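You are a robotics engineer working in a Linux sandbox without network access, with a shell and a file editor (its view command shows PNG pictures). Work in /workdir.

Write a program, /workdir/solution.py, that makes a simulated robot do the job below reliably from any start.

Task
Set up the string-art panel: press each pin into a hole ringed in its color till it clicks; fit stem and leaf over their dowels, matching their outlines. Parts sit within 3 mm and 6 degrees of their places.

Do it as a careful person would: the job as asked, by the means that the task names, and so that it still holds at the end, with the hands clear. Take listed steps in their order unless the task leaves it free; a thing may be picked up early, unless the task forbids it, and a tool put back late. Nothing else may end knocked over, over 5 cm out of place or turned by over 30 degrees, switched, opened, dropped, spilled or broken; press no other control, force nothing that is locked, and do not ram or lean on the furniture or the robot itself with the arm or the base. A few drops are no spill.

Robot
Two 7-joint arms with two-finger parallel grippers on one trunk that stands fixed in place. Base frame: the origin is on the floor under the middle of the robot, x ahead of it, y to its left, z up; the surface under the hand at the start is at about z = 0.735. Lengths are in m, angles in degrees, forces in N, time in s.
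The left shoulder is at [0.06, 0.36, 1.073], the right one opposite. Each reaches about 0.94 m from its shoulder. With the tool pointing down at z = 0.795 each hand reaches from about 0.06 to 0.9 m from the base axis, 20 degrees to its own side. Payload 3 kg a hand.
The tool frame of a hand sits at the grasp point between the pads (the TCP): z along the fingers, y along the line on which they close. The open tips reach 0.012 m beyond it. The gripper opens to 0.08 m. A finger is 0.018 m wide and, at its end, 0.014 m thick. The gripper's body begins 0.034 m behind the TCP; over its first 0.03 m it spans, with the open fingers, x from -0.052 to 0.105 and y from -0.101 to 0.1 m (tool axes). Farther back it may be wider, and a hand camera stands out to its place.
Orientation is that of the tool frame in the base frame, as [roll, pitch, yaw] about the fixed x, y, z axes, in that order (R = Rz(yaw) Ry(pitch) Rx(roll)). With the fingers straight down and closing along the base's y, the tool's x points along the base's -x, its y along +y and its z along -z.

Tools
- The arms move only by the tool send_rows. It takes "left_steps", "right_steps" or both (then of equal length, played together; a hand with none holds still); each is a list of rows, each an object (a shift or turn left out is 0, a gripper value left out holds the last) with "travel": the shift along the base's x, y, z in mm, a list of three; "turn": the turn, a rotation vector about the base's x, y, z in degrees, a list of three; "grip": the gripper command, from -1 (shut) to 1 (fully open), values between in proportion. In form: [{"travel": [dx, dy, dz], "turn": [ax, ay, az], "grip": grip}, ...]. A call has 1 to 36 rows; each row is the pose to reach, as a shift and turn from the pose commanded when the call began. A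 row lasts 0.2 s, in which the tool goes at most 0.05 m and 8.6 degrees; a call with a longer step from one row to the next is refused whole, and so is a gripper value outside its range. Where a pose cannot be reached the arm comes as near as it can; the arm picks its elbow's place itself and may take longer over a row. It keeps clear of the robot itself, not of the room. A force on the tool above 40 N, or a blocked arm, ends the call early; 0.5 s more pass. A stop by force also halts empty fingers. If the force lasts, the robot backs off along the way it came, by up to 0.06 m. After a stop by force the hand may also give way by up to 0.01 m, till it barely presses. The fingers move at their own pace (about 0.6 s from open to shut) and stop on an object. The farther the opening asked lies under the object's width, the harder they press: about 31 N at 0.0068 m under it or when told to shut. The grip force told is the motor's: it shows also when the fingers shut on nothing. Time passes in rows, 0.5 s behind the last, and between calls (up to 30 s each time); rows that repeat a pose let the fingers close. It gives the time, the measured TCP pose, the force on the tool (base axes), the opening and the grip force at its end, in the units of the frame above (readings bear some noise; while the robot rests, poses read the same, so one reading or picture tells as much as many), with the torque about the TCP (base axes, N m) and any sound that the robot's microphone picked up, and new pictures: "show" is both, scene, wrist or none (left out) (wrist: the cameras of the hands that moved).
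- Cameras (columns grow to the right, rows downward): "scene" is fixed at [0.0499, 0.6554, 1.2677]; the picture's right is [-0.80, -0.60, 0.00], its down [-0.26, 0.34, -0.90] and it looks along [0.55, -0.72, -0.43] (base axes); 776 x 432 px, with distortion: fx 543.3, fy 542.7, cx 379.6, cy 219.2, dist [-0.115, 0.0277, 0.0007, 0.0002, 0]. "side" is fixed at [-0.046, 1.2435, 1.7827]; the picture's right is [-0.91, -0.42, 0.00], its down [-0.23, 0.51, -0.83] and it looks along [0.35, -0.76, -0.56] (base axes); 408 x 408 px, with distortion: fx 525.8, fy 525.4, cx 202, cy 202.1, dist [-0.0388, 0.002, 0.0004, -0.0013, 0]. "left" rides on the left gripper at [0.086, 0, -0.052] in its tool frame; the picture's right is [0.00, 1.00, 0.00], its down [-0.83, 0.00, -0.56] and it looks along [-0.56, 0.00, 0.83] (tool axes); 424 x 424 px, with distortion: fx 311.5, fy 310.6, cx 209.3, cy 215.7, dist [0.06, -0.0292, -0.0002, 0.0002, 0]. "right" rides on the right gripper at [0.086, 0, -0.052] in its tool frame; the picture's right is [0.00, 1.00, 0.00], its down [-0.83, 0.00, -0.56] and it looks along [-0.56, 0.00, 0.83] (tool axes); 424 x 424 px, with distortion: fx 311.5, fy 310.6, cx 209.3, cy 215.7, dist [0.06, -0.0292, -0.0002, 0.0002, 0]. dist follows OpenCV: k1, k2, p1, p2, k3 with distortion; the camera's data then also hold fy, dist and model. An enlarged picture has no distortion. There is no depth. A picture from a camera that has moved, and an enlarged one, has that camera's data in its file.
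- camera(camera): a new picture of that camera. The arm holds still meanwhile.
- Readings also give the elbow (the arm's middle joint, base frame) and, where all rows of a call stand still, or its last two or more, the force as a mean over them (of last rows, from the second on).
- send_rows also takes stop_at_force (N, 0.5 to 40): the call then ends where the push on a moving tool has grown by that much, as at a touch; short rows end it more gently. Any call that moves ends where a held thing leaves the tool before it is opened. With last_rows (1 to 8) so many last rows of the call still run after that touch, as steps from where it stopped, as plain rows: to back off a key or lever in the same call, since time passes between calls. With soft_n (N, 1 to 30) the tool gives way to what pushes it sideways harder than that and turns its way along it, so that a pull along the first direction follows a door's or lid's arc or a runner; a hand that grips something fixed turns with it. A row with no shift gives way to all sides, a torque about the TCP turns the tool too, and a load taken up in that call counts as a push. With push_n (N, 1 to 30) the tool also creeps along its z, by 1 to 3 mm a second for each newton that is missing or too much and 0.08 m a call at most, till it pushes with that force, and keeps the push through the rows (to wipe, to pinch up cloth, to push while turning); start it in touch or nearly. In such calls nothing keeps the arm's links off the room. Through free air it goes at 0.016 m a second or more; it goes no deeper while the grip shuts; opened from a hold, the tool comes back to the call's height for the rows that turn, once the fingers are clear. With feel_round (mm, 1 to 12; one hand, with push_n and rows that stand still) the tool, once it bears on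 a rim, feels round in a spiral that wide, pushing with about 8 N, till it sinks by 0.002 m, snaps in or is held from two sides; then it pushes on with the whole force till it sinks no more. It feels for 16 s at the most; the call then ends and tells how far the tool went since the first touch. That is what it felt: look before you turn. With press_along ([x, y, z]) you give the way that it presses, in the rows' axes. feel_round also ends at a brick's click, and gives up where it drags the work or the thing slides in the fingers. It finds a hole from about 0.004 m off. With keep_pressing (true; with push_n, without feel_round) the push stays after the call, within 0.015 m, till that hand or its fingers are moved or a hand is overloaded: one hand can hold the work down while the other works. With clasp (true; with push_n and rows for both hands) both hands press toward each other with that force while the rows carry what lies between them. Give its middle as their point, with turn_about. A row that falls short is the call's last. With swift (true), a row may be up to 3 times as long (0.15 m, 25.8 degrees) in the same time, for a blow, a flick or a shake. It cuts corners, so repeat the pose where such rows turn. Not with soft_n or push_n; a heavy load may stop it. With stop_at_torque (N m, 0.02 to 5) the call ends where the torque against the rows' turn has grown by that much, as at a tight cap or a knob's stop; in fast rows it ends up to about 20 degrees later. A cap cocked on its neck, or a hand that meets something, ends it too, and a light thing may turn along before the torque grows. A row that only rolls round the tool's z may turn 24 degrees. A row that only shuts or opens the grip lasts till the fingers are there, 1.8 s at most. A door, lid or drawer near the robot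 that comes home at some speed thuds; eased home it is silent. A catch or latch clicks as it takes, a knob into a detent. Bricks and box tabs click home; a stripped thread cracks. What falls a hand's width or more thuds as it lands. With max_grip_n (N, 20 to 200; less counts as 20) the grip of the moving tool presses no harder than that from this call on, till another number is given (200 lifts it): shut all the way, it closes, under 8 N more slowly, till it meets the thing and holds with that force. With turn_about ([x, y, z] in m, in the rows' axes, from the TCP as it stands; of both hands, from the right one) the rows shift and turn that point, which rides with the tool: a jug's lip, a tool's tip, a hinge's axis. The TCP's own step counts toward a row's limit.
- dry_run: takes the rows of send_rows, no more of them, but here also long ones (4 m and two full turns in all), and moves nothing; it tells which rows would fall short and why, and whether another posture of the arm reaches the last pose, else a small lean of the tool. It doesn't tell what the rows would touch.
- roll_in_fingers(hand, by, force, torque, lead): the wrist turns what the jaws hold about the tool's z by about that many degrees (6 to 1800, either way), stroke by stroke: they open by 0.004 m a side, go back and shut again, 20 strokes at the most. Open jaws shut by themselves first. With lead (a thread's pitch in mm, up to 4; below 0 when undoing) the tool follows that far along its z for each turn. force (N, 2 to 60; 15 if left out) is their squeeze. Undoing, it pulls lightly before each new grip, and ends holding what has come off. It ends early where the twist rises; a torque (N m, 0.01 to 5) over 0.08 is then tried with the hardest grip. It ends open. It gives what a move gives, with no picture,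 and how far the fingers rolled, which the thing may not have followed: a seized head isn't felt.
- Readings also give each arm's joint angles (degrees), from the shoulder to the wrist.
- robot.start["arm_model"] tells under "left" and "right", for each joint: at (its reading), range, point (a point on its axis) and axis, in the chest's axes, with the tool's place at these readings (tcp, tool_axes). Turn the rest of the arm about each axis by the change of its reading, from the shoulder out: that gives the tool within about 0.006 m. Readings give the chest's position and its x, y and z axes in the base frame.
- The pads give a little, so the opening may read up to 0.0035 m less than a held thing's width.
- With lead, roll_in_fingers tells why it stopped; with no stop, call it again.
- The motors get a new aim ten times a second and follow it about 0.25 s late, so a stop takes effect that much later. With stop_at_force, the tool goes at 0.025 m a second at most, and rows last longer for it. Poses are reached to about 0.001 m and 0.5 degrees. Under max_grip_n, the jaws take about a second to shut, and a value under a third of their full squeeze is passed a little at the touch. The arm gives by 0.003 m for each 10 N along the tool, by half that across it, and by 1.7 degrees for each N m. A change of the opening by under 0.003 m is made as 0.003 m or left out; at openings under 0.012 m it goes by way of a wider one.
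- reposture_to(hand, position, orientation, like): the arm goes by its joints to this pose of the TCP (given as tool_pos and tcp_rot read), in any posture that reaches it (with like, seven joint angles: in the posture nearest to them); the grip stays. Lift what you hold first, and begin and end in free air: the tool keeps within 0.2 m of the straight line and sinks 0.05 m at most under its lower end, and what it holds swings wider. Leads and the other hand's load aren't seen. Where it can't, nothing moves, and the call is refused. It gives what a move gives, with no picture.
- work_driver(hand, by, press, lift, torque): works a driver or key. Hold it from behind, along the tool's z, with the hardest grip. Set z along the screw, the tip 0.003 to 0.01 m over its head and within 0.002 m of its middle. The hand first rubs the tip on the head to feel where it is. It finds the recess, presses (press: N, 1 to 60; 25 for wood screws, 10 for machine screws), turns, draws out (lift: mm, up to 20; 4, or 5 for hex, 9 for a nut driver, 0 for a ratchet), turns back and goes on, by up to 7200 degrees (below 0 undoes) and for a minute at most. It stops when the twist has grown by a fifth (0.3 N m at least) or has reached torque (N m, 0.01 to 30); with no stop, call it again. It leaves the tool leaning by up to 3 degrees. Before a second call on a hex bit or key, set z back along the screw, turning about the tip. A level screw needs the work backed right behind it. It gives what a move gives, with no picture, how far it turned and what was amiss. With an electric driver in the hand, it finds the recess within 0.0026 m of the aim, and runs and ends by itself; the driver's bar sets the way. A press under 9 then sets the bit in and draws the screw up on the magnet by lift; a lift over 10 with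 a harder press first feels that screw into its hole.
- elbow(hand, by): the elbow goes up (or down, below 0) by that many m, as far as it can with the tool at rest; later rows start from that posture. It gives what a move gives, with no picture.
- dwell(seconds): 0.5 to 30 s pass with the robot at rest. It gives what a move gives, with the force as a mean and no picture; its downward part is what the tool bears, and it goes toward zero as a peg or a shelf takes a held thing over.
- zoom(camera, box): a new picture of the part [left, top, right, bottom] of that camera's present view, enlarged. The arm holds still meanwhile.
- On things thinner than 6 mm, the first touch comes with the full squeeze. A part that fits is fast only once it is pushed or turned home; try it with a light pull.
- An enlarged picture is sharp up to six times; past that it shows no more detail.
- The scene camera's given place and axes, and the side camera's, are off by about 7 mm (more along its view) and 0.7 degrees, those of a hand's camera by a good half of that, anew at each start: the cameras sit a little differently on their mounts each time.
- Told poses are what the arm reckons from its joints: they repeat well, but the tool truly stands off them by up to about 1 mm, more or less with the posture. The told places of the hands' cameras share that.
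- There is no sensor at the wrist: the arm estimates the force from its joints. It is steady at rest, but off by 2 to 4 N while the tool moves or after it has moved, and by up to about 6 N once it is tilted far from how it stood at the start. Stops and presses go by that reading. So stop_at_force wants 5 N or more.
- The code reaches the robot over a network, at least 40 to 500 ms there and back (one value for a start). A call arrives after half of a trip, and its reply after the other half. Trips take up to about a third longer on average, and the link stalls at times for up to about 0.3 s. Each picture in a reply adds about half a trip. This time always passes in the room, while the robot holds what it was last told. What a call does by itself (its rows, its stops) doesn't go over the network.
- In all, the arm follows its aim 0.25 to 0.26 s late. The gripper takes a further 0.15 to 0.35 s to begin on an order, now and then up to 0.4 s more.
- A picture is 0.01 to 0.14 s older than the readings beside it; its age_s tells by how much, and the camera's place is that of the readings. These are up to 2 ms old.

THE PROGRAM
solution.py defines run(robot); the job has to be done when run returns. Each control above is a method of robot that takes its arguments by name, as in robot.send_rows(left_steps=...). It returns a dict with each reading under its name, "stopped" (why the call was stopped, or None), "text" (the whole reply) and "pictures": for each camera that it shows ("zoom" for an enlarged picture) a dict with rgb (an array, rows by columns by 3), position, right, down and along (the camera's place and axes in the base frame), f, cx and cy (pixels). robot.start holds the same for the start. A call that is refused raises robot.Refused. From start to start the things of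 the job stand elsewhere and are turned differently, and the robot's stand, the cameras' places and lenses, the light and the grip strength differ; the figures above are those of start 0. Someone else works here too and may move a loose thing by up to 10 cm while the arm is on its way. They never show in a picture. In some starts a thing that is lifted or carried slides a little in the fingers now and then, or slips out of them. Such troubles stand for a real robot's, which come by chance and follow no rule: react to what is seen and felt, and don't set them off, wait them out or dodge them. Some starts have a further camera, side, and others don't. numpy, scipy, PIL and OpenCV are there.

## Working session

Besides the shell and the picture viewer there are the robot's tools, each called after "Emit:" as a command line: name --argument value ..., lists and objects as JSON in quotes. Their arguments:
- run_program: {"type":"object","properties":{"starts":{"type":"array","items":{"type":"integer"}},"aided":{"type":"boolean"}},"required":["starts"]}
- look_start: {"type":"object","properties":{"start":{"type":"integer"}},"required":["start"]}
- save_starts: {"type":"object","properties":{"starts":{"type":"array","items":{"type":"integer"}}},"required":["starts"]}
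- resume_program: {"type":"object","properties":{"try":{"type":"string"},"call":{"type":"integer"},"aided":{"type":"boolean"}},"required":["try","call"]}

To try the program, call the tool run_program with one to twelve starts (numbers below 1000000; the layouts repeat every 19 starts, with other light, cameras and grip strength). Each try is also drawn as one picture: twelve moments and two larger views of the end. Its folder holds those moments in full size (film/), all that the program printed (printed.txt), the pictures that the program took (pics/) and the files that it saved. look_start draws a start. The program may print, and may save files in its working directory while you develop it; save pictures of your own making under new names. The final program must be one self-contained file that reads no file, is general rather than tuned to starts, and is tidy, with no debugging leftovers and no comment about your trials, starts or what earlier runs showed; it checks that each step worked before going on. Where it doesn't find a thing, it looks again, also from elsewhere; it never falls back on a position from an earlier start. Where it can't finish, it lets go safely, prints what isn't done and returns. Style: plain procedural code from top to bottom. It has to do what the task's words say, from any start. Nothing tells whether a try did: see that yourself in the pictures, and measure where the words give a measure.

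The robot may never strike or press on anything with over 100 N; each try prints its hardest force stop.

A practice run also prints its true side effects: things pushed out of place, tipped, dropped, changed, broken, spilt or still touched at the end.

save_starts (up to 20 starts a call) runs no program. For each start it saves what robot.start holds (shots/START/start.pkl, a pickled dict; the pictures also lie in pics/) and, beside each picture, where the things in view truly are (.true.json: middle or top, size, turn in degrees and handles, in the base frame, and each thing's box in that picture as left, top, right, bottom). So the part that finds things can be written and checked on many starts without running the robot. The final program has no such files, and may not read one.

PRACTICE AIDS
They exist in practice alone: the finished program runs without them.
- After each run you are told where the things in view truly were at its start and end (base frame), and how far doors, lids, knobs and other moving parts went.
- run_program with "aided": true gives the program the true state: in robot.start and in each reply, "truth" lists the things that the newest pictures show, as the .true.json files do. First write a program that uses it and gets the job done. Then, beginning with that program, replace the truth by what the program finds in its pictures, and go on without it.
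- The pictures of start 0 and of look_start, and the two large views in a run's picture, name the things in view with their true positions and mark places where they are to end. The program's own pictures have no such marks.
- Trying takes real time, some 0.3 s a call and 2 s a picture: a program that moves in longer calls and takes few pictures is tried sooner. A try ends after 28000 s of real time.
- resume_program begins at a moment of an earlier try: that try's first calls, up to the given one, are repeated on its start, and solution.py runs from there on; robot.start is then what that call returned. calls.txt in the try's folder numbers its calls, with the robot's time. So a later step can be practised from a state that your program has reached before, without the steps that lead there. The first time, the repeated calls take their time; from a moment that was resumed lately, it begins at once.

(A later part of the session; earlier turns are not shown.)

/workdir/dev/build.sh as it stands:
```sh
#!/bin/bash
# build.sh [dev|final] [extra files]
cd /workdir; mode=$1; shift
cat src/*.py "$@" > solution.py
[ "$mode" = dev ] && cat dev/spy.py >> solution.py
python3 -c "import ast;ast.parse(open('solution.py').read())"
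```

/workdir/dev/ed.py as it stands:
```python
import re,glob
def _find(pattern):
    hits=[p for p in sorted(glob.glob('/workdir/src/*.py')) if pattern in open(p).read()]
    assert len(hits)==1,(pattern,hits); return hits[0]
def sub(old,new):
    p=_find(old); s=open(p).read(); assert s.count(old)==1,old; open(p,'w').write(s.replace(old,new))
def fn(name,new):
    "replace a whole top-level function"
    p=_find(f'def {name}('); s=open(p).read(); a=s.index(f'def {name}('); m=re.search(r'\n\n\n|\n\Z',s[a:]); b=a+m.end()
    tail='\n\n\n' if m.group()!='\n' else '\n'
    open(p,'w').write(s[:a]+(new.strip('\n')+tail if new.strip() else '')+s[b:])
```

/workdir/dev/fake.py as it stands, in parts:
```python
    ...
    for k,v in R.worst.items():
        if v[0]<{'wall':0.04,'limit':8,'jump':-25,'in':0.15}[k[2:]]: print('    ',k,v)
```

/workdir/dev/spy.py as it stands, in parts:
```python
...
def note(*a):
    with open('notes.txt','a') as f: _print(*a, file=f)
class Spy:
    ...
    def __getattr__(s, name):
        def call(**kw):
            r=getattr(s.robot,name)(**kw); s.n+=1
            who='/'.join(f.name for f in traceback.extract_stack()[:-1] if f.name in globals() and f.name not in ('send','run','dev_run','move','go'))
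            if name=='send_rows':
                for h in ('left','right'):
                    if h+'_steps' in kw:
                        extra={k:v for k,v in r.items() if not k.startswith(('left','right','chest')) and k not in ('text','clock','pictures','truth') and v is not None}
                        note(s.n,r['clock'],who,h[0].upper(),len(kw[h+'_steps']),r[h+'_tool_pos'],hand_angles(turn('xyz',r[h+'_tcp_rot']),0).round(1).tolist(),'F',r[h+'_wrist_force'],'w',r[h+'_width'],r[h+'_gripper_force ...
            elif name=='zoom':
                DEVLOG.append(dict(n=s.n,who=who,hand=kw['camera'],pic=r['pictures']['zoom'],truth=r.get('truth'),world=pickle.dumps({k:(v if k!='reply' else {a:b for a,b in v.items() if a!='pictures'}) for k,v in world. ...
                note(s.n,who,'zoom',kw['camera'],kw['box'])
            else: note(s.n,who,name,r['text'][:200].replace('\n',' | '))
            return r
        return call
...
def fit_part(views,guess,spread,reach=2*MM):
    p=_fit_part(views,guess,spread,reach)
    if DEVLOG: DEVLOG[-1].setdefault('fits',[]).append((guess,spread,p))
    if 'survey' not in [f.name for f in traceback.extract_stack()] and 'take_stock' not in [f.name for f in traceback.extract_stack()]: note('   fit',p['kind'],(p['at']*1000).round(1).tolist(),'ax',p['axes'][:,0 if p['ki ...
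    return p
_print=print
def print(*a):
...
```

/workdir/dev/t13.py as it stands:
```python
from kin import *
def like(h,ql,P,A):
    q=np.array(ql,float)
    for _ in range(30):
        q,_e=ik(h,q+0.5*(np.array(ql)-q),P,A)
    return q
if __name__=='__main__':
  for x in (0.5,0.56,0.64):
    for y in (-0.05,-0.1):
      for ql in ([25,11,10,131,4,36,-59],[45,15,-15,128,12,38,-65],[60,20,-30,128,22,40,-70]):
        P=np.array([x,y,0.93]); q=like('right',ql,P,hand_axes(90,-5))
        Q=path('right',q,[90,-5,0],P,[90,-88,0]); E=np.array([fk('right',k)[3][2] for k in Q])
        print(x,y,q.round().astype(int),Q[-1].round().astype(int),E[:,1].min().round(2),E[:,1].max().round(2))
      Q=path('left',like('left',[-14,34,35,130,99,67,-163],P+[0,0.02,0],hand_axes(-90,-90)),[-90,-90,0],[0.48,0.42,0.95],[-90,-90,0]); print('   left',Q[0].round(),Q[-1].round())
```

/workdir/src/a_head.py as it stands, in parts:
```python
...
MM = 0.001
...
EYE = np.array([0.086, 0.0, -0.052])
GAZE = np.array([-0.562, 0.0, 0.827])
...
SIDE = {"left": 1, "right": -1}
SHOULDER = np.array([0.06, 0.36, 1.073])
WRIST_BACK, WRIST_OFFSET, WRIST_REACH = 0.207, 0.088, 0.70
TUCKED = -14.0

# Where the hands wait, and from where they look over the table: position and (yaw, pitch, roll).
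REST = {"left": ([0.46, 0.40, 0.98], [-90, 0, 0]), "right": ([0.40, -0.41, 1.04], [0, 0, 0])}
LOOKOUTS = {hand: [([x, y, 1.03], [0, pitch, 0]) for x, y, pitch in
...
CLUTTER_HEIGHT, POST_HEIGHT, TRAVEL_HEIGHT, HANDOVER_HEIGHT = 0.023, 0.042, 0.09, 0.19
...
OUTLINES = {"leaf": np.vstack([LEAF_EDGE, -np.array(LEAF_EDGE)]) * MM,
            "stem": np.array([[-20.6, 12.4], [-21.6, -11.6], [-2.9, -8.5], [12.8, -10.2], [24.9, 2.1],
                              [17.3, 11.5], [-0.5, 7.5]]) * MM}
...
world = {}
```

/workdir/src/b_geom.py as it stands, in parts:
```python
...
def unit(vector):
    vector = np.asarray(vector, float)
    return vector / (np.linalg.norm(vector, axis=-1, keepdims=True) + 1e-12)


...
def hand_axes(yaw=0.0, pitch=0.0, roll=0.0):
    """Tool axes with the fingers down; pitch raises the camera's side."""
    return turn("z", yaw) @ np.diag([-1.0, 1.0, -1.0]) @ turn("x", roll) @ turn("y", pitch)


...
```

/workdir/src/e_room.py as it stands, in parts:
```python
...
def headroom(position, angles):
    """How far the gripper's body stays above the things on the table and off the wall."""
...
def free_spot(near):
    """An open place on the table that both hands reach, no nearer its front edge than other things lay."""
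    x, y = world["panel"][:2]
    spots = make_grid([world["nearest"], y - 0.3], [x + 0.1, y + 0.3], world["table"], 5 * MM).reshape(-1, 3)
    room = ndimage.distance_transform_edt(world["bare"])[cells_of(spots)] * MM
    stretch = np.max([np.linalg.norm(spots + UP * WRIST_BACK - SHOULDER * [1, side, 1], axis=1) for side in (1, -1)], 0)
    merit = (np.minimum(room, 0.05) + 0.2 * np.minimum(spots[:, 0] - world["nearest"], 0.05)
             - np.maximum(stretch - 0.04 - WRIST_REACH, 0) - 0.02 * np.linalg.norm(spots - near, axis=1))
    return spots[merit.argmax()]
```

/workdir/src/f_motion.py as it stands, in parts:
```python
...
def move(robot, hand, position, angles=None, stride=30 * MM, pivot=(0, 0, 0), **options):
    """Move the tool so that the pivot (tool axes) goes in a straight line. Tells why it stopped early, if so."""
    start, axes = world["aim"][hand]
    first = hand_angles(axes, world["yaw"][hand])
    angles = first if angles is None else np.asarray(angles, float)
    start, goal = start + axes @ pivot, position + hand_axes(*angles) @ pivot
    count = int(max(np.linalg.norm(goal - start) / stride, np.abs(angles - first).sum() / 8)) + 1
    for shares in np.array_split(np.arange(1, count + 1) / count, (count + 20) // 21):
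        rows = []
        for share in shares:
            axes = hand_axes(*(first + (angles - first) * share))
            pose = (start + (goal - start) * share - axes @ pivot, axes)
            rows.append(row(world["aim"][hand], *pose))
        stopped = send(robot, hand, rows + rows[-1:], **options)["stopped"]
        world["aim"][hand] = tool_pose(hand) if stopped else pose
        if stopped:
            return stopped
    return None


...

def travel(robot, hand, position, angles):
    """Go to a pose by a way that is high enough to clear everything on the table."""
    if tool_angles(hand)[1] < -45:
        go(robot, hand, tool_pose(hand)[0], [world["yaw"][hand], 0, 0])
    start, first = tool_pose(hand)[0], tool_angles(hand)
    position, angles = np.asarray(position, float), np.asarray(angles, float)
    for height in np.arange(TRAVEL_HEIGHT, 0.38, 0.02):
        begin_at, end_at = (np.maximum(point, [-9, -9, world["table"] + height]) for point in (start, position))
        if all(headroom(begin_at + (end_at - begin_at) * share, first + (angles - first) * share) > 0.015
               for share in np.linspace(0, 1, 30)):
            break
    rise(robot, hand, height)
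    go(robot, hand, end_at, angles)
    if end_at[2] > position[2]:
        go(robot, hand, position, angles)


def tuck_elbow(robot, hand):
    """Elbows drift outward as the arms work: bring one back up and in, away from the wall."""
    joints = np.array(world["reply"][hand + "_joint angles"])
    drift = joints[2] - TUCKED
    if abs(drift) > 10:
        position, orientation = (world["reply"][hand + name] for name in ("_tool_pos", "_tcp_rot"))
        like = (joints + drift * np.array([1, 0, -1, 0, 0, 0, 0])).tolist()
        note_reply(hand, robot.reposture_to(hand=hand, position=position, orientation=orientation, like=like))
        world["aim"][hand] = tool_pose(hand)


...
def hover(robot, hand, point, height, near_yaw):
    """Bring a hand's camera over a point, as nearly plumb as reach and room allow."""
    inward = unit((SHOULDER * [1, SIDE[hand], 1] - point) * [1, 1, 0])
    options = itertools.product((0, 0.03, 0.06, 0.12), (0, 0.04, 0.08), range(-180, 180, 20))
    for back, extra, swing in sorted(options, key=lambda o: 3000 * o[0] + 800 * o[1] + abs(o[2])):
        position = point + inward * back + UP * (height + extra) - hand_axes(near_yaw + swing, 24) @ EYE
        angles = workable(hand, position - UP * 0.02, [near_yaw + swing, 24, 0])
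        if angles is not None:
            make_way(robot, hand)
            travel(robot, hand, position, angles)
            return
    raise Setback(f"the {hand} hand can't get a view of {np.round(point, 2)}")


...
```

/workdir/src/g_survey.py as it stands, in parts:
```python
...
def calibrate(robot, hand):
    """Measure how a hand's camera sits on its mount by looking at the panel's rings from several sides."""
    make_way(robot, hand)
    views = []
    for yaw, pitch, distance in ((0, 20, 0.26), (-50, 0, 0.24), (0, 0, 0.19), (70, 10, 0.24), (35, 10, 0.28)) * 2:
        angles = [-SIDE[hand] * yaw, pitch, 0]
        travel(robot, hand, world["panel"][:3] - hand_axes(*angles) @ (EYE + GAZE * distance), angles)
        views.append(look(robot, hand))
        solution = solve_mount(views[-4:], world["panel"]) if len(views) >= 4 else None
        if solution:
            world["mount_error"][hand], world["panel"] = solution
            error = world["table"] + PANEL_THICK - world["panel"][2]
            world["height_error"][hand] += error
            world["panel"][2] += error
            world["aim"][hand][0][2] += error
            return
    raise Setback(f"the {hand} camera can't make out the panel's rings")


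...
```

```bash
cd /workdir/dev && python3 - <<'EOF'
from ed import *
fn('workable','''
def overreach(hand, position, axes):
    """The shift by which a tool pose lies beyond the arm's reach."""
    fingers = axes[:, 2]
    arm = position - fingers * WRIST_BACK - SHOULDER * [1, SIDE[hand], 1]
    stretch = np.hypot(arm @ fingers, np.linalg.norm(np.cross(arm, fingers)) - WRIST_OFFSET)
    return unit(arm) * max(stretch - WRIST_REACH, 0)


def workable(hand, position, angles):
    """The angles with the yaw counted as the wrist can take it; None if out of reach or short of room."""
    axes = hand_axes(*angles)
    x, y, _ = position - axes[:, 2] * WRIST_BACK - SHOULDER * [1, SIDE[hand], 1]
    easy_yaw = np.degrees(np.arctan2(y, x)) - 45 * SIDE[hand]
    twist = (angles[0] - easy_yaw + 180) % 360 - 180
    if overreach(hand, position, axes).any() or abs(twist) > 150 or headroom(position, angles) < 0:
        return None
    return np.array([easy_yaw + twist, angles[1], angles[2]])
''')
sub('''            pose = (start + (goal - start) * share - axes @ pivot, axes)
''','''            point = start + (goal - start) * share - axes @ pivot
            pose = (point - overreach(hand, point, axes) * (share < 1 and stride > 20 * MM), axes)
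''')
sub('''        travel(robot, hand, world["panel"][:3] - hand_axes(*angles) @ (EYE + GAZE * distance), angles)
''','''        position = world["panel"][:3] - hand_axes(*angles) @ (EYE + GAZE * distance)
        travel(robot, hand, position - overreach(hand, position, hand_axes(*angles)), angles)
''')
sub('TUCKED = -14.0','TUCKED = -10.0')
EOF
sed -i "s/'in':0.15/'in':0.08/" fake.py
cat > fk.sh <<'EOF'
export OMP_NUM_THREADS=1 OPENBLAS_NUM_THREADS=1; (python3 fake.py 0 1 2 3 4 5 6 7 8 9 > /tmp/f1.txt 2>&1 &  python3 fake.py 10 11 12 13 14 15 16 17 18 > /tmp/f2.txt 2>&1; wait); cat /tmp/f1.txt /tmp/f2.txt | cut -c1-250
EOF
bash fk.sh
```

```text
  moved white [0.704 0.025 0.742] [0.412 0.015 0.742]
  moved orange [0.733 0.01  0.742] [0.412 0.015 0.742]
  moved orange [0.477 0.142 0.742] [0.412 0.015 0.742]
0 [] calls 374 rows 2136 tucks 3 {'l limit': 18.82, 'l jump': -9.164, 'l in': 0.201, 'r wall': 0.073, 'r limit': 12.895, 'r jump': -13.976, 'r in': 0.111}
  moved white [ 0.648 -0.051  0.742] [ 0.478 -0.236  0.742]
  moved white [ 0.632 -0.27   0.742] [ 0.478 -0.236  0.742]
1 [] calls 352 rows 2015 tucks 7 {'l limit': 18.098, 'l jump': -9.142, 'l in': 0.204, 'r wall': 0.075, 'r limit': 5.997, 'r jump': -16.193, 'r in': 0.096}
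     r limit (5.997, 'handle/pick/travel/go', [54, 0, -24, 168, -1, 12, -18])
  moved white [0.726 0.064 0.742] [ 0.461 -0.035  0.742]
  moved orange [ 0.765 -0.159  0.742] [ 0.461 -0.16   0.742]
  moved white [0.695 0.098 0.742] [ 0.461 -0.035  0.742]
2 [] calls 383 rows 2284 tucks 6 {'l limit': 20.087, 'l jump': -13.203, 'l in': 0.161, 'r wall': 0.058, 'r limit': 17.051, 'r jump': -16.605, 'r in': 0.118}
  moved white [ 0.703 -0.177  0.742] [ 0.41  -0.094  0.742]
  moved white [0.694 0.011 0.742] [ 0.41  -0.089  0.742]
  moved orange [0.759 0.032 0.742] [ 0.41  -0.089  0.742]
  moved white [ 0.666 -0.061  0.742] [ 0.41  -0.089  0.742]
  moved orange [0.529 0.064 0.742] [0.405 0.041 0.742]
  moved leaf [ 0.706 -0.074  0.747] [ 0.41  -0.089  0.742]
3 [] calls 414 rows 2429 tucks 6 {'l limit': 15.86, 'l jump': -13.84, 'l in': 0.116, 'r wall': 0.075, 'r limit': 9.28, 'r jump': -16.119, 'r in': 0.134}
  moved white [0.693 0.118 0.742] [ 0.449 -0.245  0.742]
  moved orange [0.71  0.035 0.742] [ 0.449 -0.245  0.742]
  moved white [ 0.722 -0.11   0.742] [ 0.454 -0.25   0.742]
  moved orange [0.587 0.036 0.742] [ 0.449 -0.245  0.742]
4 [] calls 391 rows 2278 tucks 4 {'l limit': 20.306, 'l jump': -12.0, 'l in': 0.125, 'r wall': 0.036, 'r limit': 16.627, 'r jump': -14.552, 'r in': 0.122}
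     r wall (0.036, 'handle/<lambda>/hover/make_way/park/travel/go', [21, -40, -29, 156, -20, 61, 8])
  moved orange [0.693 0.109 0.742] [0.425 0.005 0.742]
  moved white [ 0.727 -0.035  0.742] [ 0.425 -0.     0.742]
5 [] calls 366 rows 2097 tucks 6 {'l limit': 18.432, 'l jump': -14.156, 'l in': 0.168, 'r wall': 0.054, 'r limit': 11.952, 'r jump': -15.624, 'r in': 0.145}
  moved orange [0.475 0.154 0.742] [ 0.448 -0.255  0.742]
  moved white [0.415 0.146 0.742] [ 0.428 -0.255  0.742]
6 [] calls 362 rows 2030 tucks 4 {'l limit': 16.664, 'l jump': -9.148, 'l in': 0.195, 'r wall': 0.074, 'r limit': 1.811, 'r jump': -16.83, 'r in': 0.12}
     r limit (1.811, 'handle/pick/travel/go', [31, -3, -16, 172, -5, 11, 15])
  moved white [ 0.607 -0.046  0.742] [ 0.456 -0.251  0.742]
  moved orange [0.454 0.148 0.743] [ 0.436 -0.246  0.742]
  moved orange [0.601 0.068 0.742] [ 0.456 -0.251  0.742]
  moved white [0.602 0.034 0.742] [ 0.456 -0.251  0.742]
7 [] calls 386 rows 2151 tucks 2 {'l limit': 15.163, 'l jump': -9.435, 'l in': 0.203, 'r wall': 0.074, 'r limit': 4.125, 'r jump': -29.993, 'r in': 0.119}
     r limit (4.125, 'handle/pick/travel/go', [48, -2, -40, 170, -7, 12, -38])
     r jump (-29.993, 'handle/pick/travel/go', [46, 6, -29, 168, 23, 7, -59])
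  moved orange [0.759 0.093 0.742] [ 0.458 -0.246  0.742]
  moved white [0.428 0.142 0.742] [0.413 0.014 0.742]
  moved orange [ 0.721 -0.06   0.742] [ 0.458 -0.246  0.742]
  moved white [ 0.443 -0.074  0.742] [ 0.423 -0.226  0.742]
8 [] calls 393 rows 2292 tucks 6 {'l limit': 20.109, 'l jump': -9.163, 'l in': 0.139, 'r wall': 0.048, 'r limit': 14.807, 'r jump': -14.69, 'r in': 0.114}
  moved white [0.707 0.036 0.742] [0.413 0.016 0.742]
  moved orange [0.533 0.158 0.743] [0.413 0.016 0.742]
  moved white [0.441 0.068 0.742] [0.413 0.016 0.742]
  moved orange [0.625 0.039 0.743] [0.413 0.016 0.742]
9 [] calls 386 rows 2197 tucks 2 {'l limit': 21.64, 'l jump': -9.287, 'l in': 0.19, 'r wall': 0.071, 'r limit': 9.987, 'r jump': -14.403, 'r in': 0.117}
  moved white [0.53  0.031 0.742] [ 0.514 -0.039  0.742]
  moved orange [0.829 0.043 0.742] [ 0.514 -0.039  0.742]
  moved orange [ 0.816 -0.151  0.742] [ 0.514 -0.159  0.742]
  moved white [ 0.685 -0.013  0.742] [ 0.514 -0.039  0.742]
10 [] calls 392 rows 2275 tucks 6 {'l limit': 20.978, 'l jump': -14.545, 'l in': 0.133, 'r wall': 0.054, 'r limit': 17.121, 'r jump': -14.598, 'r in': 0.142}
  moved white [0.791 0.1   0.742] [ 0.547 -0.001  0.742]
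  moved orange [0.806 0.023 0.742] [ 0.547 -0.001  0.742]
  moved white [0.841 0.142 0.742] [ 0.547 -0.001  0.742]
  moved orange [0.646 0.14  0.742] [ 0.547 -0.001  0.742]
11 [] calls 404 rows 2499 tucks 13 {'l limit': 21.635, 'l jump': -15.59, 'l in': 0.15, 'r wall': 0.049, 'r limit': 17.177, 'r jump': -14.772, 'r in': 0.131}
  moved white [ 0.42  -0.069  0.742] [ 0.411 -0.103  0.742]
12 [] calls 351 rows 1997 tucks 6 {'l limit': 17.448, 'l jump': -10.0, 'l in': 0.143, 'r wall': 0.111, 'r limit': 3.77, 'r jump': -22.078, 'r in': 0.149}
     r limit (3.77, 'handle/pick/travel/go', [17, -2, -26, 170, -4, 12, 79])
  moved white [0.69  0.097 0.742] [ 0.414 -0.04   0.742]
13 [] calls 350 rows 2005 tucks 4 {'l limit': 18.242, 'l jump': -9.686, 'l in': 0.167, 'r wall': 0.079, 'r limit': 16.261, 'r jump': -14.188, 'r in': 0.121}
  moved orange [0.709 0.159 0.742] [0.514 0.01  0.742]
  moved white [ 0.809 -0.202  0.742] [ 0.514 -0.205  0.742]
  moved orange [0.82  0.031 0.742] [0.514 0.01  0.742]
  moved orange [ 0.814 -0.016  0.743] [ 0.514 -0.025  0.742]
  moved white [0.539 0.082 0.742] [0.514 0.01  0.742]
14 [] calls 407 rows 2436 tucks 10 {'l limit': 21.165, 'l jump': -12.149, 'l in': 0.17, 'r wall': 0.041, 'r limit': 17.169, 'r jump': -14.263, 'r in': 0.11}
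  moved orange [0.662 0.123 0.742] [ 0.434 -0.265  0.742]
  moved orange [0.654 0.064 0.742] [ 0.434 -0.265  0.742]
  moved orange [0.685 0.17  0.742] [ 0.434 -0.265  0.742]
15 [] calls 371 rows 2198 tucks 7 {'l limit': 12.259, 'l jump': -14.542, 'l in': 0.094, 'r wall': 0.028, 'r limit': 11.47, 'r jump': -18.356, 'r in': 0.124}
     r wall (0.028, 'handle/<lambda>/hover/make_way/park/travel/go', [26, -37, -28, 160, -20, 56, 9])
  moved orange [ 0.732 -0.1    0.742] [ 0.43  -0.236  0.742]
  moved orange [0.578 0.148 0.742] [ 0.43  -0.236  0.742]
  moved orange [ 0.729 -0.164  0.742] [ 0.43  -0.236  0.742]
16 [] calls 374 rows 2137 tucks 4 {'l limit': 21.634, 'l jump': -9.107, 'l in': 0.182, 'r wall': 0.073, 'r limit': 9.47, 'r jump': -14.054, 'r in': 0.13}
  moved white [0.643 0.033 0.742] [0.511 0.015 0.742]
  moved orange [ 0.82  -0.025  0.742] [ 0.511 -0.025  0.742]
  moved white [0.775 0.144 0.742] [0.511 0.015 0.742]
  moved white [0.814 0.043 0.742] [0.511 0.015 0.742]
17 [] calls 392 rows 2294 tucks 8 {'l limit': 21.312, 'l jump': -14.107, 'l in': 0.175, 'r wall': -0.004, 'r limit': 10.221, 'r jump': -11.133, 'r in': 0.063}
     r wall (-0.004, 'handle/<lambda>/hover/make_way/park/travel/go', [30, -43, -36, 156, -27, 64, 14])
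     r in (0.063, 'handle/pick', [91, 59, -51, 111, 66, 47, 0])
  moved white [0.78  0.08  0.742] [ 0.529 -0.049  0.742]
  moved orange [0.671 0.105 0.742] [ 0.529 -0.049  0.742]
  moved white [0.764 0.017 0.742] [ 0.529 -0.049  0.742]
  moved orange [ 0.824 -0.017  0.742] [ 0.529 -0.049  0.742]
  moved orange [0.816 0.09  0.742] [ 0.529 -0.049  0.742]
  moved white [0.822 0.037 0.742] [ 0.529 -0.049  0.742]
18 [] calls 424 rows 2585 tucks 12 {'l limit': 21.548, 'l jump': -14.724, 'l in': 0.143, 'r wall': 0.05, 'r limit': 17.161, 'r jump': -15.766, 'r in': 0.117}
```

```bash
cd /workdir/dev && python3 - <<'EOF'
from ed import *
sub('''    return unit(arm) * max(stretch - WRIST_REACH, 0)''','''    return unit(arm) * (stretch - np.clip(stretch, *WRIST_REACH))''')
sub('''0.207, 0.088, 0.70''','''0.207, 0.088, (0.25, 0.70)''')
sub('''stretch - 0.04 - WRIST_REACH''','''stretch - 0.04 - WRIST_REACH[1]''')
sub('''    if overreach(hand, position, axes).any() or abs(twist)''','''    lifted = np.append(position[:2], world["table"] + TRAVEL_HEIGHT)
    out_of_reach = any(overreach(hand, point, axes).any() for point in (position, lifted))
    if out_of_reach or abs(twist)''')
sub('''"right": ([0.40, -0.41, 1.04], [0, 0, 0])}''','''"right": ([0.47, -0.41, 1.04], [80, 0, 0])}''')
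sub('''    if abs(drift) > 10:''','''    if abs(drift) > 10 and abs(joints[1]) < 35:''')
sub('''            travel(robot, hand, position, angles)
            return
''','''            travel(robot, hand, position, angles)
            tuck_elbow(robot, hand)
            return
''')
EOF
bash fk.sh | grep -v moved
```

```text
0 [] calls 374 rows 2142 tucks 4 {'l limit': 18.82, 'l jump': -9.164, 'l in': 0.201, 'r wall': 0.073, 'r limit': 12.877, 'r jump': -14.253, 'r in': 0.117}
1 [] calls 352 rows 2015 tucks 11 {'l limit': 18.098, 'l jump': -9.142, 'l in': 0.204, 'r wall': 0.075, 'r limit': 13.051, 'r jump': -15.753, 'r in': 0.101}
2 [] calls 383 rows 2287 tucks 9 {'l limit': 20.087, 'l jump': -13.203, 'l in': 0.161, 'r wall': 0.08, 'r limit': 20.889, 'r jump': -16.601, 'r in': 0.114}
3 [] calls 414 rows 2435 tucks 14 {'l limit': 15.863, 'l jump': -13.835, 'l in': 0.116, 'r wall': 0.084, 'r limit': 9.261, 'r jump': -14.687, 'r in': 0.154}
4 [] calls 391 rows 2279 tucks 9 {'l limit': 20.395, 'l jump': -11.999, 'l in': 0.124, 'r wall': 0.054, 'r limit': 19.951, 'r jump': -14.602, 'r in': 0.13}
5 [] calls 366 rows 2102 tucks 10 {'l limit': 18.442, 'l jump': -14.157, 'l in': 0.168, 'r wall': 0.059, 'r limit': 11.823, 'r jump': -14.129, 'r in': 0.149}
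6 [] calls 362 rows 2032 tucks 4 {'l limit': 16.645, 'l jump': -9.148, 'l in': 0.196, 'r wall': 0.074, 'r limit': 8.893, 'r jump': -16.093, 'r in': 0.12}
7 [] calls 386 rows 2155 tucks 5 {'l limit': 15.156, 'l jump': -9.435, 'l in': 0.203, 'r wall': 0.074, 'r limit': 7.67, 'r jump': -26.873, 'r in': 0.119}
     r limit (7.67, 'handle/pick/travel/go', [49, 1, -8, 166, 0, 13, -39])
     r jump (-26.873, 'handle/<lambda>/hover/travel/go', [21, 7, -3, 155, 15, 13, -47])
8 [] calls 393 rows 2295 tucks 10 {'l limit': 20.113, 'l jump': -9.163, 'l in': 0.139, 'r wall': 0.067, 'r limit': 14.781, 'r jump': -14.78, 'r in': 0.114}
9 [] calls 386 rows 2203 tucks 5 {'l limit': 21.633, 'l jump': -9.287, 'l in': 0.19, 'r wall': 0.071, 'r limit': 9.961, 'r jump': -14.304, 'r in': 0.121}
10 [] calls 392 rows 2277 tucks 8 {'l limit': 20.978, 'l jump': -14.545, 'l in': 0.133, 'r wall': 0.072, 'r limit': 27.98, 'r jump': -14.607, 'r in': 0.146}
11 [] calls 404 rows 2500 tucks 13 {'l limit': 21.646, 'l jump': -15.593, 'l in': 0.15, 'r wall': 0.059, 'r limit': 28.067, 'r jump': -14.779, 'r in': 0.128}
12 [] calls 363 rows 2054 tucks 10 {'l limit': 17.439, 'l jump': -9.992, 'l in': 0.143, 'r wall': 0.081, 'r limit': 7.191, 'r jump': -14.544, 'r in': 0.149}
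     r limit (7.191, 'handle/pick/rise/go', [37, 0, -25, 167, 1, 13, -83])
13 [] calls 350 rows 2012 tucks 7 {'l limit': 18.249, 'l jump': -9.686, 'l in': 0.167, 'r wall': 0.079, 'r limit': 15.883, 'r jump': -14.208, 'r in': 0.127}
14 [] calls 408 rows 2443 tucks 9 {'l limit': 21.121, 'l jump': -12.149, 'l in': 0.169, 'r wall': 0.062, 'r limit': 22.788, 'r jump': -14.259, 'r in': 0.105}
15 [] calls 372 rows 2232 tucks 8 {'l limit': 12.211, 'l jump': -14.543, 'l in': 0.155, 'r wall': 0.034, 'r limit': 14.677, 'r jump': -18.378, 'r in': 0.124}
     r wall (0.034, 'handle/<lambda>/hover/make_way/park/travel/go', [33, -27, -38, 145, -19, 58, -72])
16 [] calls 374 rows 2143 tucks 8 {'l limit': 21.676, 'l jump': -9.107, 'l in': 0.183, 'r wall': 0.073, 'r limit': 9.471, 'r jump': -14.409, 'r in': 0.138}
17 [] calls 392 rows 2297 tucks 9 {'l limit': 21.321, 'l jump': -14.107, 'l in': 0.175, 'r wall': 0.042, 'r limit': 9.936, 'r jump': -11.106, 'r in': 0.067}
     r in (0.067, 'handle/pick', [89, 57, -50, 111, 64, 45, 1])
18 [] calls 424 rows 2583 tucks 13 {'l limit': 21.552, 'l jump': -14.723, 'l in': 0.143, 'r wall': 0.08, 'r limit': 22.099, 'r jump': -15.726, 'r in': 0.125}
```

```bash
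cd /workdir && python3 - <<'EOF'
p='dev/spy.py'; s=open(p).read()
s=s.replace("""    if 'survey' not in [f.name for f in traceback.extract_stack()] and 'take_stock' not in [f.name for f in traceback.extract_stack()]: note('   fit',p['kind'],(p['at']*1000).round(1).tolist(),'ax',p['axes'][:,0 if p['kind'] in OUTLINES else 2].round(3).tolist(),'d',((p['at']-guess['at'])*1000).round(1).tolist(),'m %.2f'%p['match'])
    return p
""","""    if not {'survey','take_stock','in_hand'}&{f.name for f in traceback.extract_stack()}: show_fit('fit',p,guess)
    return p
def show_fit(w,p,guess): note('  ',w,p['kind'],(p['at']*1000).round(1).tolist(),'ax',p['axes'][:,0 if p['kind'] in OUTLINES else 2].round(3).tolist(),'d',((p['at']-guess['at'])*1000).round(1).tolist(),'m %.2f'%p['match'],'s %.2f'%p.get('score',0))
_in_hand=in_hand
def in_hand(robot,hand,guess):
    p=_in_hand(robot,hand,guess); show_fit('held',p,guess); return p
""")
s=s.replace("""            else: note(s.n,who,name,r['text'][:200].replace('\\n',' | '))""","""            else: note(s.n,r['clock'],who,name,kw.get('hand'),r.get('stopped'),r.get(kw.get('hand','')+'_joint angles'))""")
s=s.replace("world=pickle.dumps(","bare=np.packbits(world['bare']) if 'pick' in who else None,world=pickle.dumps(")
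open(p,'w').write(s)
EOF
dev/build.sh dev; df -h /workdir | tail -1; du -sh runs/010_start13
```

```text
/dev/vda        252G  2.5G   79G   4% /
125M	runs/010_start13
```

Emit:
run_program --starts '[19,20,26,29]' --aided true

```text
start 19: the program crashed; ended at 1712 s after 863 calls; force stops 2, the hardest at 40 N; side effects: none; picture: runs/011_start19/film.png
truly, at the start (base frame, m): string-art panel middle [0.568, -0.09, 0.749], turned -90.0 degrees; stem cutout middle [0.516, -0.284, 0.741], turned 75.0 degrees; leaf cutout middle [0.705, -0.32, 0.741], turned 12.0 degrees; string pin middle [0.375, 0.014, 0.741], turned 87.0 degrees; string pin middle [0.44, 0.006, 0.741], turned -77.0 degrees; string pin middle [0.417, 0.141, 0.741], turned -123.0 degrees; string pin middle [0.705, 0.035, 0.741], turned 90.0 degrees; string pin middle [0.698, -0.228, 0.741], turned 127.0 degrees; string pin middle [0.398, 0.061, 0.741], turned 176.0 degrees; string pin middle [0.47, 0.148, 0.741], turned -163.0 degrees; string pin middle [0.418, -0.082, 0.741], turned -122.0 degrees; string pin middle [0.736, 0.02, 0.741], turned 137.0 degrees; string pin middle [0.397, -0.206, 0.741], turned 163.0 degrees; floss pack middle [0.553, 0.202, 0.743], turned 7.0 degrees; pin holder middle [0.548, 0.09, 0.745], turned -90.0 degrees; nail tin middle [0.458, 0.2, 0.743], turned -6.0 degrees
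truly, at the end (base frame, m): string-art panel middle [0.558, -0.085, 0.749], turned -91.0 degrees; stem cutout middle [0.625, -0.086, 0.759], turned -92.0 degrees; leaf cutout middle [0.461, -0.223, 0.741], turned 119.0 degrees; string pin middle [0.477, -0.106, 0.758], turned 60.0 degrees; string pin middle [0.597, -0.068, 0.759], turned 141.0 degrees; string pin middle [0.583, -0.109, 0.757], turned -143.0 degrees; string pin middle [0.478, -0.059, 0.758], turned 25.0 degrees; string pin middle [0.529, -0.16, 0.758], turned -142.0 degrees; string pin middle [0.562, -0.146, 0.758], turned -145.0 degrees; string pin middle [0.47, 0.148, 0.741], turned -162.0 degrees; string pin middle [0.587, -0.043, 0.76], turned 172.0 degrees; string pin middle [0.565, -0.023, 0.758], turned 55.0 degrees; string pin middle [0.496, -0.145, 0.758], turned 60.0 degrees; kit box left side middle [0.455, 0.443, 0.736], turned to -0.0 degrees (shut 90.0, open 0.0); kit box left front ear middle [0.455, 0.341, 0.736], turned to -0.0 degrees (shut 90.0, open 0.0); kit box middle [0.558, 0.443, 0.736], turned 0.0 degrees
truly, parts that move: kit box left side turns from 90 (shut) to 0 (open) degrees: -0 at the start, -0 to -0 on the way, -0 at the end; kit box left front ear turns from 90 (shut) to 0 (open) degrees: -0 at the start, -0 to -0 on the way, -0 at the end; kit box inner wall turns from 90 (shut) to 0 (open) degrees: -0 at the start, -0 to -0 on the way, -0 at the end
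 hand): the force on the tool changed by as much as was asked; the commanded pose now lies on the row's line, as far along as the tool got)
Setback: the left hand fell short (None)
Setback: the left hand fell short (None)
Setback: no white part lies near [0.58 0.21]
Setback: the left hand fell short (None)
Setback: the left hand fell short (None)
Setback: the left hand fell short (None)
Setback: the left hand fell short (None)
Setback: no white part lies near [0.65 0.12]
Setback: no white part lies near [0.56 0.21]
Setback: no white part lies near [0.54 0.19]
Setback: no white part lies near [0.57 0.06]
Setback: no white part lies near [0.56 0.06]
Setback: no white part lies near [0.6  0.06]
Setback: no orange part lies near [0.58 0.18]
Setback: the stem won't go over its dowels
Setback: the leaf won't go over its dowels
Traceback (most recent call last):
  File "solution.py", line 1305, in place_all
    handle(robot, part, hand)
    ~~~~~~^^^^^^^^^^^^^^^^^^^
  File "solution.py", line 1277, in handle
    fit_cutout(robot, hand, held)
    ~~~~~~~~~~^^^^^^^^^^^^^^^^^^^
  File "solution.py", line 1260, in fit_cutout
    raise Setback(f"the {kind} won't go over its dowels")
<run_path>.Setback: the leaf won't go over its dowels

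During handling of the above exception, another exception occurred:

Traceback (most recent call last):
  File "solution.py", line 1364, in run
    try: dev_run(Spy(robot))
         ~~~~~~~^^^^^^^^^^^^
  File "solution.py", line 1322, in run
    place_all(robot, kinds)
    ~~~~~~~~~^^^^^^^^^^^^^^
  File "solution.py", line 1315, in place_all
    recover(robot)
    ~~~~~~~^^^^^^^
  File "solution.py", line 1293, in recover
    put_down(robot, hand)
    ~~~~~~~~^^^^^^^^^^^^^
  File "solution.py", line 1090, in put_down
    travel(robot, hand, reaching_down(spot, angles) + UP * 0.04, angles)
    ~~~~~~^^^^^^^^^^^^^^^^^^^^^^^^^^^^^^^^^^^^^^^^^^^^^^^^^^^^^^^^^^^^^^
  File "solution.py", line 810, in travel
    go(robot, hand, position, angles)
    ~~^^^^^^^^^^^^^^^^^^^^^^^^^^^^^^^
  File "solution.py", line 786, in go
    raise Setback(f"the {hand} hand fell short ({stopped})")
<run_path>.Setback: the right hand fell short (stopped in row 3 (right hand): the held thing left the tool; the commanded pose is now the measured one)

start 20: the program crashed; ended at 2479 s after 1179 calls; force stops 16, the hardest at 67 N; side effects: none; picture: runs/011_start20/film.png
truly, at the start (base frame, m): string-art panel middle [0.509, -0.081, 0.749], turned -93.0 degrees; stem cutout middle [0.346, -0.195, 0.741], turned 136.0 degrees; leaf cutout middle [0.542, -0.272, 0.741], turned -55.0 degrees; string pin middle [0.348, 0.107, 0.741], turned -165.0 degrees; string pin middle [0.363, 0.011, 0.741], turned -166.0 degrees; string pin middle [0.636, 0.088, 0.741], turned 143.0 degrees; string pin middle [0.335, 0.212, 0.741], turned -83.0 degrees; string pin middle [0.673, 0.184, 0.741], turned 32.0 degrees; string pin middle [0.637, -0.262, 0.741], turned 7.0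 degrees; string pin middle [0.458, 0.114, 0.759], turned -111.0 degrees; string pin middle [0.375, 0.156, 0.741], turned 179.0 degrees; string pin middle [0.313, 0.045, 0.741], turned 146.0 degrees; string pin middle [0.647, -0.061, 0.741], turned -43.0 degrees; floss pack middle [0.503, 0.202, 0.743], turned 7.0 degrees; pumpkin plaque middle [0.604, 0.201, 0.743], turned -10.0 degrees; kit box inner wall middle [0.508, 0.281, 0.736], turned to -0.0 degrees (shut 90.0, open 0.0)
truly, at the end (base frame, m): string-art panel middle [0.517, -0.075, 0.749], turned -93.0 degrees; stem cutout middle [0.584, -0.078, 0.759], turned -93.0 degrees; leaf cutout middle [0.585, -0.128, 0.759], turned 112.0 degrees; string pin middle [0.461, -0.009, 0.762], turned 15.0 degrees; string pin middle [0.453, -0.133, 0.757], turned -143.0 degrees; string pin middle [0.435, -0.094, 0.758], turned 61.0 degrees; string pin middle [0.454, -0.237, 0.741], turned -56.0 degrees; string pin middle [0.526, -0.014, 0.757], turned 40.0 degrees; string pin middle [0.383, -0.284, 0.741], turned 12.0 degrees; string pin middle [0.485, -0.149, 0.758], turned -120.0 degrees; string pin middle [0.506, -0.062, 0.76], turned 3.0 degrees; string pin middle [0.541, -0.1, 0.757], turned 74.0 degrees; string pin middle [0.37, -0.045, 0.741], turned -48.0 degrees; kit box middle [0.508, 0.443, 0.736], turned 0.0 degrees; kit box left side middle [0.405, 0.443, 0.736], turned to -0.0 degrees (shut 90.0, open 0.0); kit box front wall middle [0.508, 0.34, 0.736], turned to -0.0 degrees (shut 90.0, open 0.0)
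truly, parts that move: kit box inner wall turns from 90 (shut) to 0 (open) degrees: -0 at the start, -0 to -0 on the way, -0 at the end; kit box left side turns from 90 (shut) to 0 (open) degrees: -0 at the start, -0 to -0 on the way, -0 at the end; kit box front wall turns from 90 (shut) to 0 (open) degrees: -0 at the start, -0 to -0 on the way, -0 at the end; kit box right front ear turns from 90 (shut) to 0 (open) degrees: -0 at the start, -0 to -0 on the way, -0 at the end; kit box left front ear turns from 90 (shut) to 0 (open) degrees: -0 at the start, -0 to -0 on the way, -0 at the end
(the readings are from after the stop); the commanded pose is now the measured one)
Setback: no white part lies near [0.52 0.2 ]
Setback: no white part lies near [0.52 0.22]
Setback: the right hand fell short (stopped in row 2 (right hand): the force on the tool passed its limit at 47 N (the readings are from after the stop); the commanded pose is now the measured one)
Setback: no orange part lies near [0.48 0.19]
Setback: the right hand fell short (stopped in row 22 (right hand): the arm was blocked (forearm on something outside); the commanded pose is now the measured one)
Setback: the right hand fell short (stopped in row 2 (right hand): the arm was blocked (forearm on something outside); the commanded pose is now the measured one)
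Setback: the left hand fell short (None)
Setback: the left hand fell short (None)
Setback: the right hand fell short (stopped in row 2 (right hand): the force on the tool passed its limit at 48 N (the readings are from after the stop); the commanded pose is now the measured one)
Setback: the right hand fell short (stopped in row 2 (right hand): the force on the tool passed its limit at 43 N (the readings are from after the stop); the commanded pose is now the measured one)
Setback: the right hand fell short (stopped in row 2 (right hand): the force on the tool passed its limit at 43 N (the readings are from after the stop); the commanded pose is now the measured one)
Traceback (most recent call last):
  File "solution.py", line 1364, in run
    try: dev_run(Spy(robot))
         ~~~~~~~^^^^^^^^^^^^
  File "solution.py", line 1324, in run
    make_way(robot, hand)
    ~~~~~~~~^^^^^^^^^^^^^
  File "solution.py", line 832, in make_way
    park(robot, "left" if hand == "right" else "right")
    ~~~~^^^^^^^^^^^^^^^^^^^^^^^^^^^^^^^^^^^^^^^^^^^^^^^
  File "solution.py", line 827, in park
    travel(robot, hand, position, angles)
    ~~~~~~^^^^^^^^^^^^^^^^^^^^^^^^^^^^^^^
  File "solution.py", line 808, in travel
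    go(robot, hand, end_at, angles)
    ~~^^^^^^^^^^^^^^^^^^^^^^^^^^^^^
  File "solution.py", line 786, in go
    raise Setback(f"the {hand} hand fell short ({stopped})")
<run_path>.Setback: the right hand fell short (stopped in row 20 (right hand): the arm was blocked; the commanded pose is now the measured one)

start 26: the program crashed; ended at 1564 s after 780 calls; force stops 2, the hardest at 43 N; side effects: none; picture: runs/011_start26/film.png
truly, at the start (base frame, m): string-art panel middle [0.468, -0.09, 0.749], turned -90.0 degrees; stem cutout middle [0.501, -0.314, 0.741], turned 5.0 degrees; leaf cutout middle [0.376, -0.303, 0.741], turned 53.0 degrees; string pin middle [0.315, -0.145, 0.741], turned -151.0 degrees; string pin middle [0.287, 0.034, 0.741], turned -174.0 degrees; string pin middle [0.61, -0.188, 0.741], turned -110.0 degrees; string pin middle [0.601, 0.043, 0.741], turned 43.0 degrees; string pin middle [0.463, 0.15, 0.741], turned 61.0 degrees; string pin middle [0.611, -0.037, 0.741], turned 121.0 degrees; string pin middle [0.593, 0.075, 0.741], turned 91.0 degrees; string pin middle [0.473, -0.249, 0.741], turned -92.0 degrees; string pin middle [0.292, 0.146, 0.741], turned 139.0 degrees; string pin middle [0.319, -0.037, 0.741], turned -141.0 degrees; pumpkin plaque middle [0.554, 0.201, 0.743], turned -10.0 degrees; pin holder middle [0.448, 0.09, 0.745], turned -90.0 degrees; floss pack middle [0.453, 0.202, 0.743], turned 7.0 degrees
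truly, at the end (base frame, m): string-art panel middle [0.459, -0.104, 0.749], turned -91.0 degrees; stem cutout middle [0.526, -0.104, 0.759], turned -91.0 degrees; leaf cutout middle [0.529, -0.155, 0.762], turned 113.0 degrees; string pin middle [0.43, -0.179, 0.757], turned -145.0 degrees; string pin middle [0.5, -0.14, 0.759], turned -163.0 degrees; string pin middle [0.484, -0.128, 0.758], turned -119.0 degrees; string pin middle [0.485, -0.081, 0.758], turned 39.0 degrees; string pin middle [0.465, -0.042, 0.758], turned 62.0 degrees; string pin middle [0.432, -0.027, 0.758], turned 61.0 degrees; string pin middle [0.4, -0.04, 0.762], turned 37.0 degrees; string pin middle [0.397, -0.164, 0.758], turned -118.0 degrees; string pin middle [0.377, -0.126, 0.758], turned -139.0 degrees; string pin middle [0.463, -0.165, 0.758], turned -141.0 degrees; kit box middle [0.458, 0.443, 0.736], turned 0.0 degrees; kit box front wall middle [0.458, 0.34, 0.736], turned to -0.0 degrees (shut 90.0, open 0.0); kit box wall top middle [0.458, 0.31, 0.736], turned to -0.0 degrees (shut 90.0, open 0.0)
truly, parts that move: kit box front wall turns from 90 (shut) to 0 (open) degrees: -0 at the start, -0 to -0 on the way, -0 at the end; kit box wall top turns from 90 (shut) to 0 (open) degrees: -0 at the start, -0 to -0 on the way, -0 at the end; kit box right front ear turns from 90 (shut) to 0 (open) degrees: -0 at the start, -0 to -0 on the way, -0 at the end; kit box inner wall turns from 90 (shut) to 0 (open) degrees: -0 at the start, -0 to -0 on the way, -0 at the end
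k: the left hand fell short (None)
Setback: the left hand fell short (None)
Setback: the left hand fell short (None)
Setback: the left hand fell short (None)
Setback: the left hand fell short (None)
Setback: the left hand fell short (None)
Setback: the left hand fell short (None)
Setback: no white part lies near [0.43 0.19]
Setback: no orange part lies near [0.44 0.18]
Setback: the left hand fell short (None)
Setback: the left hand fell short (None)
Setback: the left hand fell short (None)
Setback: the left hand fell short (None)
Setback: no white part lies near [0.43 0.2 ]
Setback: the left hand fell short (None)
Setback: the left hand fell short (None)
Setback: the left hand fell short (None)
Setback: the left hand fell short (None)
Setback: no white part lies near [0.47 0.21]
Setback: the right hand can't get a view of [ 0.24 -0.5   0.74]
Setback: the right hand can't get a view of [ 0.24 -0.5   0.74]
Setback: the right hand can't get a view of [ 0.24 -0.5   0.74]
Setback: the right hand can't get a view of [ 0.24 -0.5   0.74]
Setback: no white part lies near [0.44 0.2 ]
Setback: no white part lies near [ 0.21 -0.19]
Setback: no white part lies near [0.48 0.2 ]
Setback: the left hand fell short (None)
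Setback: the left hand fell short (None)
Setback: the left hand fell short (None)
Setback: the left hand fell short (None)
Setback: the leaf won't go over its dowels
Traceback (most recent call last):
  File "solution.py", line 1364, in run
    try: dev_run(Spy(robot))
         ~~~~~~~^^^^^^^^^^^^
  File "solution.py", line 1324, in run
    make_way(robot, hand)
    ~~~~~~~~^^^^^^^^^^^^^
  File "solution.py", line 832, in make_way
    park(robot, "left" if hand == "right" else "right")
    ~~~~^^^^^^^^^^^^^^^^^^^^^^^^^^^^^^^^^^^^^^^^^^^^^^^
  File "solution.py", line 827, in park
    travel(robot, hand, position, angles)
    ~~~~~~^^^^^^^^^^^^^^^^^^^^^^^^^^^^^^^
  File "solution.py", line 808, in travel
    go(robot, hand, end_at, angles)
    ~~^^^^^^^^^^^^^^^^^^^^^^^^^^^^^
  File "solution.py", line 786, in go
    raise Setback(f"the {hand} hand fell short ({stopped})")
<run_path>.Setback: the right hand fell short (stopped in row 20 (right hand): the arm was blocked (forearm on something outside); the commanded pose is now the measured one)

start 29: the program crashed; ended at 1738 s after 1085 calls; force stops 14, the hardest at 69 N; side effects: none; picture: runs/011_start29/film.png
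truly, at the start (base frame, m): string-art panel middle [0.668, -0.14, 0.749], turned -90.0 degrees; stem cutout middle [0.73, -0.313, 0.741], turned -31.0 degrees; leaf cutout middle [0.644, -0.319, 0.741], turned 129.0 degrees; string pin middle [0.513, -0.162, 0.741], turned 154.0 degrees; string pin middle [0.573, -0.298, 0.741], turned -85.0 degrees; string pin middle [0.5, -0.066, 0.741], turned -131.0 degrees; string pin middle [0.485, 0.077, 0.741], turned -173.0 degrees; string pin middle [0.817, 0.044, 0.741], turned -140.0 degrees; string pin middle [0.529, 0.021, 0.741], turned -142.0 degrees; string pin middle [0.531, -0.213, 0.741], turned -56.0 degrees; string pin middle [0.675, -0.014, 0.741], turned -124.0 degrees; string pin middle [0.81, -0.16, 0.741], turned -123.0 degrees; string pin middle [0.803, -0.248, 0.741], turned -67.0 degrees; floss pack middle [0.653, 0.152, 0.743], turned 7.0 degrees; nail tin middle [0.558, 0.15, 0.743], turned -6.0 degrees; kit box inner wall middle [0.658, 0.231, 0.736], turned to -0.0 degrees (shut 90.0, open 0.0)
truly, at the end (base frame, m): string-art panel middle [0.667, -0.142, 0.749], turned -94.0 degrees; stem cutout middle [0.73, -0.313, 0.741], turned -31.0 degrees; leaf cutout middle [0.644, -0.319, 0.741], turned 129.0 degrees; string pin middle [0.634, -0.216, 0.757], turned 56.0 degrees; string pin middle [0.648, -0.005, 0.742], turned 104.0 degrees; string pin middle [0.691, -0.167, 0.757], turned -122.0 degrees; string pin middle [0.668, -0.204, 0.757], turned 59.0 degrees; string pin middle [0.585, -0.16, 0.762], turned -74.0 degrees; string pin middle [0.53, -0.021, 0.751], turned 61.0 degrees; string pin middle [0.515, -0.125, 0.742], turned -5.0 degrees; string pin middle [0.698, -0.008, 0.741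], turned 108.0 degrees; string pin middle [0.744, -0.08, 0.759], turned -35.0 degrees; string pin middle [0.694, -0.12, 0.757], turned 31.0 degrees; pin holder middle [0.651, 0.044, 0.745], turned -90.0 degrees; floss pack middle [0.653, 0.152, 0.743], turned 7.0 degrees; nail tin middle [0.558, 0.15, 0.743], turned -6.0 degrees
truly, parts that move: kit box inner wall turns from 90 (shut) to 0 (open) degrees: -0 at the start, -0 to -0 on the way, -0 at the end; kit box left side turns from 90 (shut) to 0 (open) degrees: -0 at the start, -0 to -0 on the way, -0 at the end; kit box left back ear turns from 90 (shut) to 0 (open) degrees: 0 at the start, 0 to 0 on the way, 0 at the end; kit box left front ear turns from 90 (shut) to 0 (open) degrees: -0 at the start, -0 to -0 on the way, -0 at the end; kit box wall top turns from 90 (shut) to 0 (open) degrees: -0 at the start, -0 to -0 on the way, -0 at the end
met something beside the white part (stopped in row 2 (right hand): the force on the tool changed by as much as was asked; the commanded pose now lies on the row's line, as far along as the tool got)
Setback: the fingers met something beside the white part (stopped in row 2 (right hand): the force on the tool changed by as much as was asked; the commanded pose now lies on the row's line, as far along as the tool got)
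Setback: no white part lies near [ 0.3  -0.43]
Setback: the fingers met something beside the white part (stopped in row 2 (right hand): the force on the tool changed by as much as was asked; the commanded pose now lies on the row's line, as far along as the tool got)
Traceback (most recent call last):
  File "solution.py", line 1305, in place_all
    handle(robot, part, hand)
    ~~~~~~^^^^^^^^^^^^^^^^^^^
  File "solution.py", line 1273, in handle
    held = pick(robot, part, grip)
  File "solution.py", line 1066, in pick
    raise Setback(f"the fingers met something beside the {part['kind']} part ({stopped})")
<run_path>.Setback: the fingers met something beside the white part (stopped in row 2 (right hand): the force on the tool changed by as much as was asked; the commanded pose now lies on the row's line, as far along as the tool got)

During handling of the above exception, another exception occurred:

Traceback (most recent call last):
  File "solution.py", line 1364, in run
    try: dev_run(Spy(robot))
         ~~~~~~~^^^^^^^^^^^^
  File "solution.py", line 1322, in run
    place_all(robot, kinds)
    ~~~~~~~~~^^^^^^^^^^^^^^
  File "solution.py", line 1315, in place_all
    recover(robot)
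    ~~~~~~~^^^^^^^
  File "solution.py", line 1290, in recover
    rise(robot, hand, TRAVEL_HEIGHT)
    ~~~~^^^^^^^^^^^^^^^^^^^^^^^^^^^^
  File "solution.py", line 793, in rise
    go(robot, hand, np.append(position[:2], world["table"] + height), **options)
    ~~^^^^^^^^^^^^^^^^^^^^^^^^^^^^^^^^^^^^^^^^^^^^^^^^^^^^^^^^^^^^^^^^^^^^^^^^^^
  File "solution.py", line 786, in go
    raise Setback(f"the {hand} hand fell short ({stopped})")
<run_path>.Setback: the right hand fell short (stopped in row 1 (right hand): the force on the tool passed its limit at 40 N (the readings are from after the stop); the commanded pose is now the measured one)
```

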